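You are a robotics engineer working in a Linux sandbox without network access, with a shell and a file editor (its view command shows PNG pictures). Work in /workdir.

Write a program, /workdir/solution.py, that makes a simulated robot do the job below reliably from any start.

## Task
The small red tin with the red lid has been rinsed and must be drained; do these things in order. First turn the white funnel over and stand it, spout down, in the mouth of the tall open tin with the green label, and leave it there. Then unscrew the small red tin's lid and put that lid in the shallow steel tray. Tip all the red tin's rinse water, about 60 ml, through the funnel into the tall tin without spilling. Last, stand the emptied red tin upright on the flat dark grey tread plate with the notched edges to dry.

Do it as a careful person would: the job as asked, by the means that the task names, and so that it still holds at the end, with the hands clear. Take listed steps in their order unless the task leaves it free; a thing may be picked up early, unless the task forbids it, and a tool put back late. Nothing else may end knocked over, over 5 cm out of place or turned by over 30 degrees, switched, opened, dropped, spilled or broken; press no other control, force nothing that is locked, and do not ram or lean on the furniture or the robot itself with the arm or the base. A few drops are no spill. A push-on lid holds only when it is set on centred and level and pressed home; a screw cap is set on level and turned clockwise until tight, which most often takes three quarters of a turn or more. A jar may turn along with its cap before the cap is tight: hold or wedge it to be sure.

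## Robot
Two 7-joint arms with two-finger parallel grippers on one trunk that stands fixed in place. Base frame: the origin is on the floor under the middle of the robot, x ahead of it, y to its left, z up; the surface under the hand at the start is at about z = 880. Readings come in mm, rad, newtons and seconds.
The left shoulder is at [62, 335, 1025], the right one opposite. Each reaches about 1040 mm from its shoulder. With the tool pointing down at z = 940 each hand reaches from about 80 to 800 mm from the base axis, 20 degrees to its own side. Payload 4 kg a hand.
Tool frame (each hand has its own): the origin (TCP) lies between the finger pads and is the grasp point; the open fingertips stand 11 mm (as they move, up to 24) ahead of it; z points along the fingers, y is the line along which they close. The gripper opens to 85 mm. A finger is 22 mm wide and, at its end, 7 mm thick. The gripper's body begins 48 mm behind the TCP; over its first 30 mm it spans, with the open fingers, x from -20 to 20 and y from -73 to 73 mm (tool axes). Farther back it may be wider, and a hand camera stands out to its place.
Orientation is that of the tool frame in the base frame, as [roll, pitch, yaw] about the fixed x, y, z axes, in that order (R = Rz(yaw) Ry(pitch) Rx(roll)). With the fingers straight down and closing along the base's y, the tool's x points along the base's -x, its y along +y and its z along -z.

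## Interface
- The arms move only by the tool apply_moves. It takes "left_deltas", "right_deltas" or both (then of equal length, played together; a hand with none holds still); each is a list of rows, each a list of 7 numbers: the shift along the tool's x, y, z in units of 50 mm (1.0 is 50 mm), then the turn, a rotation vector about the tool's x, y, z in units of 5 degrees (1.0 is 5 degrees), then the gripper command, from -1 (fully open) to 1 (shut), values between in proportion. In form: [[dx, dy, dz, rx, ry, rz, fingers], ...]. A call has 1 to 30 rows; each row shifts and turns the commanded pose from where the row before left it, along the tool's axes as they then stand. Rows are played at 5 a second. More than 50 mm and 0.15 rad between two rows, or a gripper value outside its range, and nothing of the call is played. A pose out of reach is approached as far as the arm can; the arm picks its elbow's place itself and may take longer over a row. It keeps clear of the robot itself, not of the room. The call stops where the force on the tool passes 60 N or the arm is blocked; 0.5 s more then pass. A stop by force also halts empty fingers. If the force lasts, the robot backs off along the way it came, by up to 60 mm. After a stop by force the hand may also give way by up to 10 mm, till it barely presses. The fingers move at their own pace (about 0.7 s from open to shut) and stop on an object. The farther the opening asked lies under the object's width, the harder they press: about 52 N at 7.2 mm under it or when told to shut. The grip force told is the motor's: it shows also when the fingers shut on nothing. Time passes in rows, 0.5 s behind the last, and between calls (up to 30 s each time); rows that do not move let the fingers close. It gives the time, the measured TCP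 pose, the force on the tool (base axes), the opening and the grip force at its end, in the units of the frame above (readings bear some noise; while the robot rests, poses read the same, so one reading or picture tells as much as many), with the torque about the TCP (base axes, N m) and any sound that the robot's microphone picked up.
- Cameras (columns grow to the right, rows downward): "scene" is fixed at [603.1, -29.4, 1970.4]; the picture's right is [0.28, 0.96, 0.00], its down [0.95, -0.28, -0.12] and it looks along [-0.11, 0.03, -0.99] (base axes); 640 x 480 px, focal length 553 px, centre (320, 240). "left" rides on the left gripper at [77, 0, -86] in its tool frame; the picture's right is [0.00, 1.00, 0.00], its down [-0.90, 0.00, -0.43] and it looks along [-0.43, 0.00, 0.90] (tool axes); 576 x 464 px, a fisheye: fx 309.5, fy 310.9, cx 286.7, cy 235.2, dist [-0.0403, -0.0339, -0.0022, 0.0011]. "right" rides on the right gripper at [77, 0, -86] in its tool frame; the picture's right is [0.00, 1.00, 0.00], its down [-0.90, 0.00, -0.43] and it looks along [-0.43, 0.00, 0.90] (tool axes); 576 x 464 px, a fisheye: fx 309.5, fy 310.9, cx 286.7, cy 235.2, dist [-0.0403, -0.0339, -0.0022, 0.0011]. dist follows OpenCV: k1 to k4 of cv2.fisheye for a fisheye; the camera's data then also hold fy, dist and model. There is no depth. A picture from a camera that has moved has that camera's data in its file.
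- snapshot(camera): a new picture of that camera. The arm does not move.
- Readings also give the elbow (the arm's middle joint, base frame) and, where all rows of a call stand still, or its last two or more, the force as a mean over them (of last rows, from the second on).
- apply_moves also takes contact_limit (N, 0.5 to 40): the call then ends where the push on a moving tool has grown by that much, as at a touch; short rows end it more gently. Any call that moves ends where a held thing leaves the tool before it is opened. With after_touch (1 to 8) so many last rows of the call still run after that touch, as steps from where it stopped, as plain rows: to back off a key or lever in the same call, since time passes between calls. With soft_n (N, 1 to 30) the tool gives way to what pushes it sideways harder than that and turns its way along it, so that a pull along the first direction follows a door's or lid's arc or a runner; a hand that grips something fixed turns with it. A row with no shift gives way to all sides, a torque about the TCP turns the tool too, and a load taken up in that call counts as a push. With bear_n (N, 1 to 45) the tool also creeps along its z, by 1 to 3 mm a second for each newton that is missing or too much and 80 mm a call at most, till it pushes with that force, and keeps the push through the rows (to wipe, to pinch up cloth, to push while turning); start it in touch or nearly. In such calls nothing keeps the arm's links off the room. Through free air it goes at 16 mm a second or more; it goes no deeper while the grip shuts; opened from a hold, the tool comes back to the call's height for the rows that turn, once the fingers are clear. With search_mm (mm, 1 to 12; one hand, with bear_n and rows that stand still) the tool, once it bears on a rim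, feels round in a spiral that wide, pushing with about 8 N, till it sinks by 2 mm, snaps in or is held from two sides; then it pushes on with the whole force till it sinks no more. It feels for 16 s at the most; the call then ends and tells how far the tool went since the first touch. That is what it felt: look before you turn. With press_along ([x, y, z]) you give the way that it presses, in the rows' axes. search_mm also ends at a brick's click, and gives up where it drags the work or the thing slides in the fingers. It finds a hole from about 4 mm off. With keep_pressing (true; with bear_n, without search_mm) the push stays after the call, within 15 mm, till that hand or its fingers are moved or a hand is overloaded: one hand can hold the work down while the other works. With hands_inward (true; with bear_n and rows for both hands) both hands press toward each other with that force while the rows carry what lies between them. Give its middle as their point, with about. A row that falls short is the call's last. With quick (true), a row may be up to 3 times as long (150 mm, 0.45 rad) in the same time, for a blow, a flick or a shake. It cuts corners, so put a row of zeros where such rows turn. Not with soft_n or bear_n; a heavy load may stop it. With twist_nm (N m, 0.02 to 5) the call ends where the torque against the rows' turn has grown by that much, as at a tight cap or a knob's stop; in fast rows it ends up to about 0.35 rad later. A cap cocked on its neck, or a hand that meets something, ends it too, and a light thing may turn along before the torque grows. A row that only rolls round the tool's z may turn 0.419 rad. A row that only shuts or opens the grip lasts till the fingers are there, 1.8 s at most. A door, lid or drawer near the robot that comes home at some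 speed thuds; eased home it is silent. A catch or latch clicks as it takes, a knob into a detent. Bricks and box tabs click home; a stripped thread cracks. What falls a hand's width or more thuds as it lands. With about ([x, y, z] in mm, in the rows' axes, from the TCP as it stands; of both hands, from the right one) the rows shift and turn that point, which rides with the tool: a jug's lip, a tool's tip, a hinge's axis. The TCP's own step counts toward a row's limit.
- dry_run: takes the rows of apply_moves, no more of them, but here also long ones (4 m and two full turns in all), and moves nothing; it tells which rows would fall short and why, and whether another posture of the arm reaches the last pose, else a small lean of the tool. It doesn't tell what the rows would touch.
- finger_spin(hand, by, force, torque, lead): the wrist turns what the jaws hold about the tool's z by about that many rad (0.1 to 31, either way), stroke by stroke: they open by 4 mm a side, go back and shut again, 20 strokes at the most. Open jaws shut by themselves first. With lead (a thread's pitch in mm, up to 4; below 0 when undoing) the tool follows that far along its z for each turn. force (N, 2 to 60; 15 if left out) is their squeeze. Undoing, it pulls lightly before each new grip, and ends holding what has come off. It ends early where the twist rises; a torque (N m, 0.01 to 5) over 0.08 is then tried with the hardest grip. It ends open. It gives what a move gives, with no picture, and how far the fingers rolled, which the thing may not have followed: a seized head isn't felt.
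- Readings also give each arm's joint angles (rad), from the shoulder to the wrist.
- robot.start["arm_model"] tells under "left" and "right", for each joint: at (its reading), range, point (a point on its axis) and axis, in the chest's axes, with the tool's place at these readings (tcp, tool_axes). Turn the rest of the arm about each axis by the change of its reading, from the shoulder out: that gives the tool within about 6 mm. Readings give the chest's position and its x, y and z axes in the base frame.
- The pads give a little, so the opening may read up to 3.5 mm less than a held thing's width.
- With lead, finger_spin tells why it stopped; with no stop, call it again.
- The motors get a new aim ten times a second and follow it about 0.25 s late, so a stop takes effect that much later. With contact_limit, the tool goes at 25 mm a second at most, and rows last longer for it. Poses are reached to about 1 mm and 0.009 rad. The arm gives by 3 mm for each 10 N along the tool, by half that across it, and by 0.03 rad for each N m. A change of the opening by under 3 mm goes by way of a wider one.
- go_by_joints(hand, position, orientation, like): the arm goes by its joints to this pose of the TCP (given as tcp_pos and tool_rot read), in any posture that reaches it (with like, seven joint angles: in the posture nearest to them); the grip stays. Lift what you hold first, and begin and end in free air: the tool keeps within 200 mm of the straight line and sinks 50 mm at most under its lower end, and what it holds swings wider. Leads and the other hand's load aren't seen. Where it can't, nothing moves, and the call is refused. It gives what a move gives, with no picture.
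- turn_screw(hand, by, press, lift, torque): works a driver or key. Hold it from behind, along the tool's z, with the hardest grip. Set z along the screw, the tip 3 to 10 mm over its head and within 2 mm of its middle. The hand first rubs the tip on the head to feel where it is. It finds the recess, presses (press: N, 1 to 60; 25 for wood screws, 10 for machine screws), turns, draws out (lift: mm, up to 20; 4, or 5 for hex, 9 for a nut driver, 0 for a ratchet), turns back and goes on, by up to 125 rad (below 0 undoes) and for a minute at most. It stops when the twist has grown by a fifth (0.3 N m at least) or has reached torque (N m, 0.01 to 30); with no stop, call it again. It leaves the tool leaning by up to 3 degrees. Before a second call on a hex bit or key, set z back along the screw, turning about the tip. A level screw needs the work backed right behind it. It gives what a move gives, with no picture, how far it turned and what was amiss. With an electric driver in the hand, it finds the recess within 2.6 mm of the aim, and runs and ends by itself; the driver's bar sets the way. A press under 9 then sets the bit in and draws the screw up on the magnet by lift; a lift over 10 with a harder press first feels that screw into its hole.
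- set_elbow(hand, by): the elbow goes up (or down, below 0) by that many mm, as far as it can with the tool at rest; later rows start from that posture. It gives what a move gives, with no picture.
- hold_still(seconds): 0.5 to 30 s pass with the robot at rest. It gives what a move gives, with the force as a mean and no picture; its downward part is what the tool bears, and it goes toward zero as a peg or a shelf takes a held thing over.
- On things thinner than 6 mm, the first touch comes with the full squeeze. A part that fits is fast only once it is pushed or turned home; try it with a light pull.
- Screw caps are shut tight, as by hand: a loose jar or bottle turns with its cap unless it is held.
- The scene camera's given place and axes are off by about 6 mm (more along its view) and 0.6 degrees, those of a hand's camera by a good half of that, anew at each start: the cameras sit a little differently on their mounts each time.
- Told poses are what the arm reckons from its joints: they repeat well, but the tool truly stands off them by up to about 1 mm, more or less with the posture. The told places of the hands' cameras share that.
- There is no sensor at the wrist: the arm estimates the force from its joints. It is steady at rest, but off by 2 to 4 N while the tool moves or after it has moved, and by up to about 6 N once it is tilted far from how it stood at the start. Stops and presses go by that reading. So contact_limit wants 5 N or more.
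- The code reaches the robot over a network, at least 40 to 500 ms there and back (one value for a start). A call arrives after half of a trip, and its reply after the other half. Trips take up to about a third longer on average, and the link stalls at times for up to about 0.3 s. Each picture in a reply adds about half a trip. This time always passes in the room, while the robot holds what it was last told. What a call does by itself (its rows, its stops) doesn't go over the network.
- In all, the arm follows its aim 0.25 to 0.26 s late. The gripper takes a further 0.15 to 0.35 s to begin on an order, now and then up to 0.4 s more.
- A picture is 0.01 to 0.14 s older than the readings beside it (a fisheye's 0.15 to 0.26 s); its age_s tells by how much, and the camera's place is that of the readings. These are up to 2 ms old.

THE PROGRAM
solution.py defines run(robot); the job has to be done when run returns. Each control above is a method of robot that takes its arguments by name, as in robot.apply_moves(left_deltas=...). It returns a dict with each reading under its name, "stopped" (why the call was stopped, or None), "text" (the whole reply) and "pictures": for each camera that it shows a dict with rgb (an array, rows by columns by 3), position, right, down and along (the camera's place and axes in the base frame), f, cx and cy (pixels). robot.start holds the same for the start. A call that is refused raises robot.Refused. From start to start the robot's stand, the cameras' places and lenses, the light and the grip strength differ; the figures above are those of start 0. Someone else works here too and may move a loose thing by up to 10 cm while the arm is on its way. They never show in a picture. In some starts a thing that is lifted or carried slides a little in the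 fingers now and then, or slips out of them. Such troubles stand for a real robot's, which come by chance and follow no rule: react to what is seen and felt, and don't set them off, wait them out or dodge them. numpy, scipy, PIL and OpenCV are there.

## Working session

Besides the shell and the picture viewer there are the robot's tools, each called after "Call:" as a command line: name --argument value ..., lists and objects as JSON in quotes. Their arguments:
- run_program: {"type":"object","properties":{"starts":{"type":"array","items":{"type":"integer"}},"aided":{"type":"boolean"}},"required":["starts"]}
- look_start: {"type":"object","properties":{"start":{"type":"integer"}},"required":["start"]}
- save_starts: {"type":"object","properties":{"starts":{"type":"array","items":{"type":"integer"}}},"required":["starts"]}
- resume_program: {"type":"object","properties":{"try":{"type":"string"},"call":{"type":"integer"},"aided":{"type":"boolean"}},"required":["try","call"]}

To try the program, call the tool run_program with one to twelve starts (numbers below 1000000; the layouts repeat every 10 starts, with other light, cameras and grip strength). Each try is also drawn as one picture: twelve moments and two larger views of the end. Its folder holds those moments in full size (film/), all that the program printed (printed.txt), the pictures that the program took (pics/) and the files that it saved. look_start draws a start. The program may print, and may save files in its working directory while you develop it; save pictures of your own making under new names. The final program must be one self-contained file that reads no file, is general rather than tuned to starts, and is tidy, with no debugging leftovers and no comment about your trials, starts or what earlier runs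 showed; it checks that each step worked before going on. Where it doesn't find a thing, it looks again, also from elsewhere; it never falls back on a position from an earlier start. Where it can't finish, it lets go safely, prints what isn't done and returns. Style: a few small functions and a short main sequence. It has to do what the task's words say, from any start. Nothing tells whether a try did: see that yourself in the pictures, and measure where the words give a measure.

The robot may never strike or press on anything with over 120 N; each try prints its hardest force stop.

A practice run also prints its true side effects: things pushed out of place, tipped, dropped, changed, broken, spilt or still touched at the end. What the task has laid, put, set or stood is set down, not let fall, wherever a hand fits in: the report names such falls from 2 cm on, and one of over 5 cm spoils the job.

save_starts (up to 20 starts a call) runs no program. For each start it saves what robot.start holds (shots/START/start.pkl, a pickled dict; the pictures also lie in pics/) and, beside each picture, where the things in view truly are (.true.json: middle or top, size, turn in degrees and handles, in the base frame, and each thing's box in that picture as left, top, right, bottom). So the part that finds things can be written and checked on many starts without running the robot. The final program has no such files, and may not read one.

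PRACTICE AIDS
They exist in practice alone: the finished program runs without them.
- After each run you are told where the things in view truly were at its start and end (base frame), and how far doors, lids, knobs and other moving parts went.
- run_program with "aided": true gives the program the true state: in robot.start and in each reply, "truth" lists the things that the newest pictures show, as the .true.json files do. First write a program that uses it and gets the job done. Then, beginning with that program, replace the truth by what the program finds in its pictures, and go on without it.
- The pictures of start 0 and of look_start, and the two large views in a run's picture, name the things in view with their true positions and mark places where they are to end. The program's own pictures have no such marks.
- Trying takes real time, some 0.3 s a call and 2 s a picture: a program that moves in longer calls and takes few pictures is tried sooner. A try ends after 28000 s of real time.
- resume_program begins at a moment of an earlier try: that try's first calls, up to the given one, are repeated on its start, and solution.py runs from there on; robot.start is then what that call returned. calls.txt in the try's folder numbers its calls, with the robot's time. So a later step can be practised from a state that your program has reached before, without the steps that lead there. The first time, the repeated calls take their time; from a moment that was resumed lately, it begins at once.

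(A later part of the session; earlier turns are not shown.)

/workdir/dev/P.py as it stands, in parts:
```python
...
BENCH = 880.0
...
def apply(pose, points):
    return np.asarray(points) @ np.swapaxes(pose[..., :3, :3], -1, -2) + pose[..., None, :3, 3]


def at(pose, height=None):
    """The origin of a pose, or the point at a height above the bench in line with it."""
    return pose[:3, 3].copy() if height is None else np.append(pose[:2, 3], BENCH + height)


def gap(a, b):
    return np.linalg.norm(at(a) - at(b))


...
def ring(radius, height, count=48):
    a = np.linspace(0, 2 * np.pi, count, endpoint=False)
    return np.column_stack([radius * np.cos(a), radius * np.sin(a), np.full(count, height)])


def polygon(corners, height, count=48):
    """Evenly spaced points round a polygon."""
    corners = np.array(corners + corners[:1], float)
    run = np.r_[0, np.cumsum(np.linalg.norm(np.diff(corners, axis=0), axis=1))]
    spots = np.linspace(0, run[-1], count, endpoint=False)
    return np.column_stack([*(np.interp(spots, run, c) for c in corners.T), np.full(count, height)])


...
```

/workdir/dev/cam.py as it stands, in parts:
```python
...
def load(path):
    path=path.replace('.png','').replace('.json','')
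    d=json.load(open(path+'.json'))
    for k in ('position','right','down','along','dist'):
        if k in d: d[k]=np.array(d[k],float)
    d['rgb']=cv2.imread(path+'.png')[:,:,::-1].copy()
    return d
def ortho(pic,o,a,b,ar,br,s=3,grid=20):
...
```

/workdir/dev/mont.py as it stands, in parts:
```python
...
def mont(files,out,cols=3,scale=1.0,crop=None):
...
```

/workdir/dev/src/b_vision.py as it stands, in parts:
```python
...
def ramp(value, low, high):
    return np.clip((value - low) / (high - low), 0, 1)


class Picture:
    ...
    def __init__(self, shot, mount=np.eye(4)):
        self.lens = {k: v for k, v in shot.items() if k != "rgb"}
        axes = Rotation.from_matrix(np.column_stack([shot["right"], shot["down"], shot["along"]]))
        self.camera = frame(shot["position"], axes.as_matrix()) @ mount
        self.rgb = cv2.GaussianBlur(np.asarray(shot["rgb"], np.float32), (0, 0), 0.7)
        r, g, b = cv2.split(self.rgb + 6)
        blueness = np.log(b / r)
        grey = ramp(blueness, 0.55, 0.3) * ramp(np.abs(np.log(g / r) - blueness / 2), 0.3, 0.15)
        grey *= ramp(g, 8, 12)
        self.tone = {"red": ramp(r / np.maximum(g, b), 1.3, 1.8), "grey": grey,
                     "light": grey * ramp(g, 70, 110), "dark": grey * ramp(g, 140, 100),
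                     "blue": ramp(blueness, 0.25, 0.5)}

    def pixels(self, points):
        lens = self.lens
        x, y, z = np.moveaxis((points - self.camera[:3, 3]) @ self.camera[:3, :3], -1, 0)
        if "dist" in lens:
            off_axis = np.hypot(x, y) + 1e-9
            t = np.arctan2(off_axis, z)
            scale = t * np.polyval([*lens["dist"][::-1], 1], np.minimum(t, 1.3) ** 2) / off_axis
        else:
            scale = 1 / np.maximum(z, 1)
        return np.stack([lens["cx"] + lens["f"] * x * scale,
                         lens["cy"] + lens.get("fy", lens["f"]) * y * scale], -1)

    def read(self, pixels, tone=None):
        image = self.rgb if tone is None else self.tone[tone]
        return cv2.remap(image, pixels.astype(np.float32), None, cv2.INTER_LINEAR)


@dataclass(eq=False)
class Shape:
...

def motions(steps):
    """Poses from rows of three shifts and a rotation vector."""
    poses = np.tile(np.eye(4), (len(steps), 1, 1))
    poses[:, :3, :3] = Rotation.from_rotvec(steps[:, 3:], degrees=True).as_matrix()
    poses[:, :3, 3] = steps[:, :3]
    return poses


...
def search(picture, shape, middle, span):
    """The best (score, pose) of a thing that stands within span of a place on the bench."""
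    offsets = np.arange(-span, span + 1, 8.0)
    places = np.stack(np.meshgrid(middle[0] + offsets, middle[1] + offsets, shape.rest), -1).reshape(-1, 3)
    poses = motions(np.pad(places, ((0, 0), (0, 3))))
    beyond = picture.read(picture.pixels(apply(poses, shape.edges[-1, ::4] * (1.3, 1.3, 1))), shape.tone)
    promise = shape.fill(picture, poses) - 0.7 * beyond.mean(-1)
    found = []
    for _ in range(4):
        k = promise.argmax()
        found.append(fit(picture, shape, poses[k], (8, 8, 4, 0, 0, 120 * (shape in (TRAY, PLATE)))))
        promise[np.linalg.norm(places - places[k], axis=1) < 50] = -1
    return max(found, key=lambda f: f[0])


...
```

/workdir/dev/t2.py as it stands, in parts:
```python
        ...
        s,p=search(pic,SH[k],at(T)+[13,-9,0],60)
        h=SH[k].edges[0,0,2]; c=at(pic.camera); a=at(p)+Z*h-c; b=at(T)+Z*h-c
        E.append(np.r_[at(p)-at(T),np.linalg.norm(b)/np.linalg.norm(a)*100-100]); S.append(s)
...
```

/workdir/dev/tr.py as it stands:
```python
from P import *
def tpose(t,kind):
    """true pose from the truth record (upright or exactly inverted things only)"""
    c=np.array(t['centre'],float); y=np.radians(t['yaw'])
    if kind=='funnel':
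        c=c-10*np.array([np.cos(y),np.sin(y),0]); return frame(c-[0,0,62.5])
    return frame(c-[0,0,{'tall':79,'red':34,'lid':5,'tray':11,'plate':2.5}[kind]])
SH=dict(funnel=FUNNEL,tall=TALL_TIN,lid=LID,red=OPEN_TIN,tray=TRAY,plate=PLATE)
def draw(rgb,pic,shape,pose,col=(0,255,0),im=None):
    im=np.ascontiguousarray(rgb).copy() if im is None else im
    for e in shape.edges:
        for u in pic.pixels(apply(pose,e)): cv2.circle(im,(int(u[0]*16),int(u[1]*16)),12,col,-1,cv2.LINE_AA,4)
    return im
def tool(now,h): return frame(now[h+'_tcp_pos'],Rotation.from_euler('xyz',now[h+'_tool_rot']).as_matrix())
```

```bash
cd /workdir/dev; python - <<'E'
s=open('src/b_vision.py').read()
a=s.index('        r, g, b = cv2.split'); b=s.index('    def pixels')
s=s[:a]+'''        r, g, b = cv2.split(self.rgb + 12)
        blueness = np.log(b / r)
        blue = ramp(blueness, 0.25, 0.5)
        grey = ramp(blueness, 0.55, 0.3) * ramp(np.abs(np.log(g / r) - blueness / 2), 0.3, 0.15)
        shade = g / np.average(g, weights=blue + 1e-6)
        self.tone = {"blue": blue, "red": ramp(r / np.maximum(g, b), 1.3, 1.7),
                     "grey": grey * ramp(g, 13, 15), "white": grey * ramp(shade, 0.7, 1.1),
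                     "dark": grey * ramp(shade, 0.35, 0.5) * ramp(shade, 1.5, 1.2)}

'''+s[b:]
a=s.index('@dataclass'); b=s.index('def motions')
s=s[:a]+'''@dataclass(frozen=True, eq=False)
class Shape:
    """A thing's look (closed edges and the tone inside the first) and the height it rests at."""
    name: str
    tone: str
    edges: list
    rest: float = BENCH

    def share(self, picture, poses, scales):
        """How much of the tone shows on copies of the first edge at these scales."""
        points = np.vstack([self.edges[0][k::6] * (scale, scale, 1) for k, scale in enumerate(scales)])
        return picture.read(picture.pixels(apply(poses, points)), self.tone).mean(-1)

    def score(self, picture, poses, reach):
        """0 to 1 for each pose: the tone is right, and the colour jumps across the edges, not along."""
        loops = np.stack([picture.pixels(apply(poses, edge)) for edge in self.edges], 1)
        along = np.roll(loops, 1, 2) - np.roll(loops, -1, 2)
        across = along[..., ::-1] * (reach, -reach) / (length(along)[..., None] + 1e-6)
        a, b = picture.read(loops + across), picture.read(loops - across)
        clutter = (length(a - np.roll(a, 1, 2)) + length(b - np.roll(b, 1, 2))) / 2
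        jump = length(a - b)
        sharpness = (jump / (jump + clutter + 0.04 * length(a + b) + 4)).mean((1, 2))
        return sharpness * ramp(self.share(picture, poses, (0.3, 0.6, 0.85)), 0.1, 0.7)


TRAY_OUTLINE = [(-50, -70), (-45, -75), (45, -75), (50, -70), (50, 70), (45, 75), (-45, 75), (-50, 70)]
PLATE_OUTLINE = [(-65, 62), (52, 77), (58, 31), (52, 28), (53, 11), (61, 10), (66, -53), (45, -56),
                 (46, -68), (-38, -76), (-42, -16), (-33, -9), (-58, -4)]

FUNNEL = Shape("funnel", "white", [ring(58.3, 3.5)])
TALL_TIN = Shape("tall tin", "grey", [ring(31.5, 158)])
LID = Shape("red lid", "red", [ring(26.4, 9.5)], BENCH + 61)
OPEN_TIN = Shape("red tin", "grey", [ring(21, 67.5), ring(23.6, 67.5)])
TRAY = Shape("steel tray", "white", [polygon(TRAY_OUTLINE, 22)])
PLATE = Shape("tread plate", "dark", [polygon(PLATE_OUTLINE, 5, 72)])


'''+s[b:]
s=s.replace('''        return cv2.remap(image, pixels.astype(np.float32), None, cv2.INTER_LINEAR)''','''        spots = pixels.reshape(len(pixels), -1, 2).astype(np.float32)
        return cv2.remap(image, spots, None, cv2.INTER_LINEAR).reshape(pixels.shape[:-1] + image.shape[2:])''')
a=s.index('    beyond = '); b=s.index('    found = []')
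s=s[:a]+'''    promise = shape.share(picture, poses, (0.3, 0.6, 0.85)) - 0.7 * shape.share(picture, poses, (1.3, 1.45))
'''+s[b:]
open('src/b_vision.py','w').write(s)
s=open('src/a_geometry.py').read()
s=s.replace("def gap(a, b):\n    return np.linalg.norm(at(a) - at(b))","def length(vectors):\n    return np.sqrt(np.einsum(\"...i,...i\", vectors, vectors))\n\n\ndef gap(a, b):\n    return length(at(a) - at(b))")
open('src/a_geometry.py','w').write(s)
E
cat src/a_geometry.py src/b_vision.py > P.py; sed -i 's/SH\[k\].edges\[0,0,2\]/SH[k].edges[0][0,2]/' t2.py; (python t9.py > /tmp/t9.txt &  python t2.py; python t8.py | grep -A1 -E "^[a-z]" | grep -v "^--" | paste - - ; wait); cat /tmp/t9.txt
```

```text
f_hover left funnel mean [-0.6  1.2  0.3  0. ] sd [1.2 1.3 1.1 0.4] d [2.2 0.8 3.5 1.9 1.  0.4 2.6 2.4 2.1 2.9 2.7 1.3 0.6 1. ] S 0.75 0.78
f_mid left funnel mean [-0.4  0.9  0.3 -0. ] sd [1.2 3.2 1.  0.6] d [ 2.5  0.4  0.7  3.6  2.   0.8  0.8  2.  11.2  3.   1.8  3.1  2.5  1.7  0.5  0.2] S 0.71 0.76
f_low left funnel mean [-0.5  1.8  1.2  0.3] sd [1.4 1.2 1.  0.6] d [2.6 0.5 4.1 2.4 0.6 1.1 2.6 3.  2.3 2.9 2.5 2.2 0.3 0.5] S 0.71 0.74
f_over left tall mean [-0.6 -4.4 -5.8 -1.6] sd [1.4 2.4 1.9 0.6] d [4.6 9.5 4.6 2.4 7.9 5.2 5.2 1.  5.1 4.3 8.7 4.3 7.2 3.3] S 0.77 0.82
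f_over right tall mean [-0.9  0.4  1.6  0.7] sd [2.3 1.2 1.6 0.9] d [ 1.2  1.4  1.3  0.5  1.3  1.1  0.6 10.1  0.2  1.   1.2  0.3  2.5  1.9] S 0.76 0.79
r_hover right lid mean [-0.4  0.5 -0.5 -0.4] sd [0.7 0.7 0.4 0.2] d [1.4 1.1 0.9 1.1 2.1 0.9 0.6 0.8 1.4 2.  1.4 0.6 0.5] S 0.72 0.75
r_above left lid mean [-0.5 -2.5 -1.7 -1. ] sd [1.4 1.3 0.8 0.5] d [2.9 2.8 3.2 0.8 3.  2.5 2.3 1.2 0.9 3.3 1.4 3.9 3.3] S 0.69 0.73
r_low left lid mean [-0.6 -2.1 -0.8 -0.9] sd [1.2 1.1 0.6 1.1] d [3.  2.6 2.9 1.  2.9 2.5 2.  0.5 1.7 3.  0.9 3.5 2.7] S 0.67 0.71
r_held left lid mean [-1.  -1.8 -0.6 -0.9] sd [1.4 1.2 0.6 1.2] d [3.6 2.6 2.7 1.  2.3 2.  1.6 1.  1.8 2.6 1.2 2.9 2.6] S 0.68 0.72
r_over right lid mean [-0.8 -0.  -0.1 -0. ] sd [0.8 0.9 0.7 0.4] d [2.1 1.3 0.7 0.6 2.  1.5 0.5 0.3 2.  1.8 1.6 0.5 1.1] S 0.72 0.76
r_lid right lid mean [-0.8  0.8  0.1 -0.3] sd [0.8 0.6 0.9 0.6] d [2.4 1.5 1.  1.1 1.6 1.9 0.8 0.4 0.8 2.1 1.7 0.8 1.4] S 0.63 0.67
r_open left red mean [-0.8 -1.5 -0.2 -0.2] sd [1.5 1.4 0.5 1.3] d [3.7 2.7 2.7 0.9 2.9 1.4 2.3 1.4 0.9 3.2 0.9 3.5 2.5] S 0.70 0.74
lid_off right red mean [ 0.  -0.8  0.1  0.1] sd [0.9 0.9 0.6 0.3] d [0.7 1.2 1.5 1.3 2.1 0.  1.8 1.5 1.2 2.2 1.2 1.8 0.8] S 0.71 0.77
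tray_high right tray mean [-0.4 -0.3 -0.1 -0. ] sd [0.9 1.  1.1 0.3] d [0.8 0.9 1.5 1.  1.8 0.7 2.5 1.2 1.7 1.1 0.9 1.2 0.8] S 0.73 0.77
tray_over right tray mean [-0.7 -0.2 -2.7 -1. ] sd [1.1 1.1 3.3 1.3] d [2.5 1.8 1.2 0.8 2.4 1.5 0.4 2.3 1.2 3.3 1.4 1.2 1.2] S 0.59 0.65
plate_watch right plate mean [-0.2 -1.2 -1.3 -0.1] sd [1.  1.2 1.4 0.2] d [0.3 1.3 1.2 1.2 2.6 1.2 3.3 1.6 1.9 1.9 4.1 3. ] S 0.63 0.67
f_lifted 	  S [0.63 0.62 0.62 0.63 0.64 0.63 0.61 0.61 0.63 0.63 0.63 0.6  0.63 0.61] 
f_offer 	  S [0.58 0.53 0.59 0.58 0.56 0.57 0.52 0.56 0.53 0.56 0.55 0.54 0.56 0.55] 
f_pre 	  S [0.54 0.59 0.57 0.57 0.59 0.56 0.57 0.55 0.58 0.56 0.57 0.55 0.56 0.6 ] 
f_in 	  S [0.53 0.54 0.53 0.53 0.54 0.53 0.51 0.51 0.53 0.51 0.52 0.5  0.53 0.52] 
f_taken 	  S [0.48 0.5  0.5  0.47 0.52 0.49 0.49 0.48 0.51 0.5  0.48 0.51 0.49 0.49] 
f_over 	  S [0.48 0.51 0.52 0.49 0.54 0.5  0.53 0.47 0.53 0.53 0.49 0.46 0.51 0.52] 
f_seatedright 	  S [0.63 0.65 0.61 0.57 0.6  0.58 0.64 0.62 0.6  0.59 0.56 0.59 0.63 0.63] 
f_seatedleft 	  S [0.72 0.71 0.69 0.73 0.69 0.7  0.7  0.71 0.7  0.7  0.7  0.68 0.71 0.7 ] 
f_watchright 	  S [0.73 0.77 0.74 0.74 0.76 0.73 0.73 0.76 0.74 0.73 0.71 0.76 0.75] 
plate_watchright 	  S [0.57 0.58 0.57 0.58 0.58 0.57 0.57 0.58 0.55 0.55 0.57] 
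r_open 	  S [0.73 0.73 0.75 0.74 0.71 0.73 0.72 0.71 0.73 0.7  0.71 0.72 0.73] 
r_lift 	  S [0.74 0.73 0.75 0.75 0.72 0.73 0.75 0.72 0.75 0.72 0.72 0.74 0.74] 
p_0 	  S [0.76 0.76 0.8  0.78 0.74 0.75 0.44 0.75 0.78 0.75 0.76 0.75 0.78] 
p_45 	  S [0.76 0.74 0.75 0.75 0.69 0.76 0.76 0.76 0.73 0.73 0.74 0.76] 
p_90 	  S [0.67 0.68 0.67 0.68 0.67 0.68 0.68 0.68 0.67 0.65 0.68 0.67] 
p_125 	  S [0.69 0.7  0.67 0.7  0.68 0.72 0.7  0.68 0.69 0.67 0.72 0.69] 
plate_over 	  S [0.77 0.74 0.78 0.75 0.72 0.74 0.74 0.76 0.73 0.74 0.71 0.74] 
('scene', 'funnel') 
  true  [0.79 0.77 0.79 0.79 0.77 0.78 0.78 0.78 0.79 0.76 0.81 0.78 0.79 0.8  0.76 0.76 0.75 0.77 0.79 0.76] 
  false [0.38 0.37 0.39 0.37 0.4  0.4  0.37 0.39 0.38 0.42 0.38 0.38 0.43 0.41 0.41 0.44 0.4  0.39 0.4  0.39] [ 453. -366.]
('scene', 'tall') 
  true  [0.   0.86 0.74 0.75 0.74 0.72 0.77 0.73 0.8  0.8  0.74 0.72 0.78 0.   0.82 0.79 0.76 0.75 0.8  0.81] 
  false [0.43 0.69 0.61 0.35 0.46 0.41 0.43 0.4  0.65 0.44 0.41 0.43 0.41 0.41 0.46 0.44 0.39 0.37 0.46 0.45] [919. 435.]
('scene', 'plate') 
  true  [0.67 0.69 0.68 0.67 0.67 0.67 0.67 0.66 0.69 0.66 0.66 0.69 0.65 0.68 0.66 0.66 0.69 0.65 0.   0.69] 
  false [0.46 0.48 0.43 0.41 0.4  0.4  0.41 0.32 0.46 0.35 0.46 0.36 0.39 0.48 0.34 0.35 0.37 0.33 0.44 0.44] [ 259. -182.]
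('scene', 'lid') 
  true  [0.79 0.78 0.8  0.78 0.77 0.78 0.79 0.78 0.79 0.77 0.8  0.78 0.79 0.79 0.78 0.78 0.77 0.79 0.78 0.76] 
  false [0.5  0.52 0.51 0.49 0.48 0.48 0.51 0.47 0.52 0.51 0.47 0.5  0.51 0.49 0.5  0.5  0.47 0.48 0.47 0.48] [604. 377.]
('scene', 'tray') 
  true  [0.78 0.61 0.74 0.77 0.76 0.76 0.58 0.76 0.7  0.47 0.79 0.76 0.57 0.6  0.58 0.45 0.76 0.62 0.76] 
  false [0.42 0.39 0.39 0.45 0.32 0.42 0.39 0.37 0.49 0.45 0.4  0.35 0.42 0.41 0.42 0.48 0.37 0.36 0.47] [ 272. -370.]
('scene', 'red') 
  true  [0 0 0 0 0 0 0 0 0 0 0 0 0 0 0 0 0 0 0 0] 
  false [0.51 0.48 0.5  0.55 0.49 0.53 0.46 0.55 0.49 0.48 0.47 0.47 0.46 0.51 0.46 0.46 0.55 0.46 0.55 0.54] [ 689. -199.]
('left', 'funnel') 
  true  [0.69 0.71 0.71 0.71 0.72 0.7  0.7  0.69 0.71 0.73 0.72 0.71 0.71 0.72 0.68 0.71 0.69 0.71 0.71 0.73] 
  false [0.41 0.47 0.44 0.46 0.41 0.41 0.47 0.38 0.42 0.45 0.45 0.44 0.42 0.43 0.4  0.41 0.45 0.42 0.39 0.43] [996. -95.]
('left', 'tall') 
  true  [0.   0.   0.   0.   0.   0.   0.   0.84 0.   0.   0.   0.   0.   0.   0.   0.   0.   0.   0.   0.  ] 
  false [0.43 0.46 0.45 0.53 0.43 0.43 0.45 0.41 0.45 0.46 0.44 0.44 0.45 0.44 0.4  0.42 0.44 0.43 0.43 0.45] [403. 192.]
('left', 'plate') 
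  true  [0.71 0.72 0.72 0.71 0.72 0.73 0.7  0.7  0.71 0.73 0.72 0.72 0.72 0.72 0.7  0.72 0.7  0.72 0.72 0.74] 
  false [0.58 0.58 0.56 0.59 0.59 0.58 0.54 0.57 0.57 0.61 0.59 0.6  0.59 0.56 0.58 0.58 0.57 0.58 0.57 0.62] [ 446. -338.]
('left', 'lid') 
  true  [0.76 0.77 0.77 0.76 0.78 0.77 0.75 0.75 0.77 0.78 0.76 0.76 0.77 0.78 0.75 0.76 0.75 0.78 0.77 0.79] 
  false [0.21 0.36 0.38 0.51 0.58 0.45 0.25 0.54 0.35 0.35 0.12 0.47 0.4  0.1  0.37 0.2  0.05 0.26 0.4  0.54] [563. 372.]
('left', 'tray') 
  true  [0.67 0.72 0.68 0.71 0.72 0.69 0.68 0.68 0.69 0.73 0.7  0.7  0.7  0.68 0.67 0.69 0.68 0.7  0.72] 
  false [0.34 0.48 0.48 0.45 0.39 0.39 0.48 0.49 0.58 0.38 0.35 0.49 0.36 0.43 0.46 0.35 0.36 0.38 0.34] [1017. -126.]
('left', 'red') 
  true  [0 0 0 0 0 0 0 0 0 0 0 0 0 0 0 0 0 0 0 0] 
  false [0.52 0.59 0.63 0.52 0.59 0.61 0.54 0.53 0.62 0.46 0.63 0.6  0.61 0.48 0.62 0.62 0.54 0.61 0.62 0.58] [978. 353.]
('right', 'funnel') 
  true  [0.66 0.68 0.67 0.65 0.65 0.66 0.68 0.67 0.66 0.67 0.62 0.65 0.68 0.64 0.67 0.62 0.65 0.71 0.69 0.66] 
  false [0.47 0.37 0.5  0.52 0.38 0.48 0.37 0.43 0.5  0.52 0.54 0.39 0.51 0.52 0.38 0.48 0.52 0.45 0.48 0.53] [149. 453.]
('right', 'tall') 
  true  [0.   0.51 0.   0.   0.51 0.   0.   0.61 0.   0.   0.   0.   0.   0.   0.56 0.   0.   0.58 0.   0.  ] 
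  false [0.61 0.42 0.42 0.42 0.42 0.48 0.47 0.42 0.43 0.48 0.41 0.4  0.51 0.58 0.52 0.4  0.63 0.42 0.42 0.42] [531. 444.]
('right', 'plate') 
  true  [0.   0.   0.   0.   0.39 0.42 0.52 0.   0.53 0.   0.   0.   0.64 0.   0.   0.   0.   0.   0.58 0.  ] 
  false [0.45 0.34 0.61 0.49 0.35 0.59 0.39 0.48 0.6  0.38 0.31 0.53 0.5  0.5  0.35 0.59 0.42 0.5  0.4  0.46] [261. 446.]
('right', 'lid') 
  true  [0.72 0.73 0.74 0.72 0.74 0.73 0.73 0.72 0.73 0.74 0.72 0.73 0.72 0.72 0.72 0.72 0.72 0.74 0.74 0.72] 
  false [0.58 0.54 0.58 0.58 0.54 0.6  0.57 0.55 0.56 0.58 0.56 0.58 0.55 0.57 0.55 0.56 0.58 0.56 0.57 0.58] [638. 281.]
('right', 'tray') 
  true  [0.73 0.74 0.75 0.75 0.72 0.74 0.74 0.71 0.73 0.75 0.71 0.73 0.73 0.71 0.7  0.71 0.72 0.76 0.73] 
  false [0.5  0.52 0.47 0.57 0.38 0.5  0.51 0.48 0.49 0.5  0.51 0.53 0.53 0.47 0.5  0.48 0.48 0.46 0.56] [160. 444.]
('right', 'red') 
  true  [0 0 0 0 0 0 0 0 0 0 0 0 0 0 0 0 0 0 0 0] 
  false [0.44 0.44 0.7  0.53 0.5  0.67 0.43 0.38 0.7  0.39 0.54 0.56 0.6  0.67 0.38 0.64 0.55 0.43 0.53 0.52] [387. 445.]
```

```bash
cd /workdir/dev; cat > v3.py <<'E'
from tr import *; import cam,json; from mont import mont
ims=[]
for i in range(20):
    T=[t for t in json.load(open(f'/workdir/shots/{i}/pics/000_scene.true.json'))['things'] if t['name']=='steam oil tin'][0]
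    p=cam.load(f'/workdir/shots/{i}/pics/000_scene'); c=T['centre']
    ims.append(cam.ortho(p,[c[0],c[1],1030],[1,0,0],[0,1,0],(-65,65),(-65,65),2.4,0))
for i in range(4):
    for c in ('left','right'): ims.append(cv2.resize(cam.load(f'/workdir/shots/{i}/pics/000_{c}')['rgb'][:,56:520],(312,312),interpolation=cv2.INTER_AREA))
mont(ims,'/tmp/a.png',6,1)
E
python v3.py
```

```text
(no output)
```

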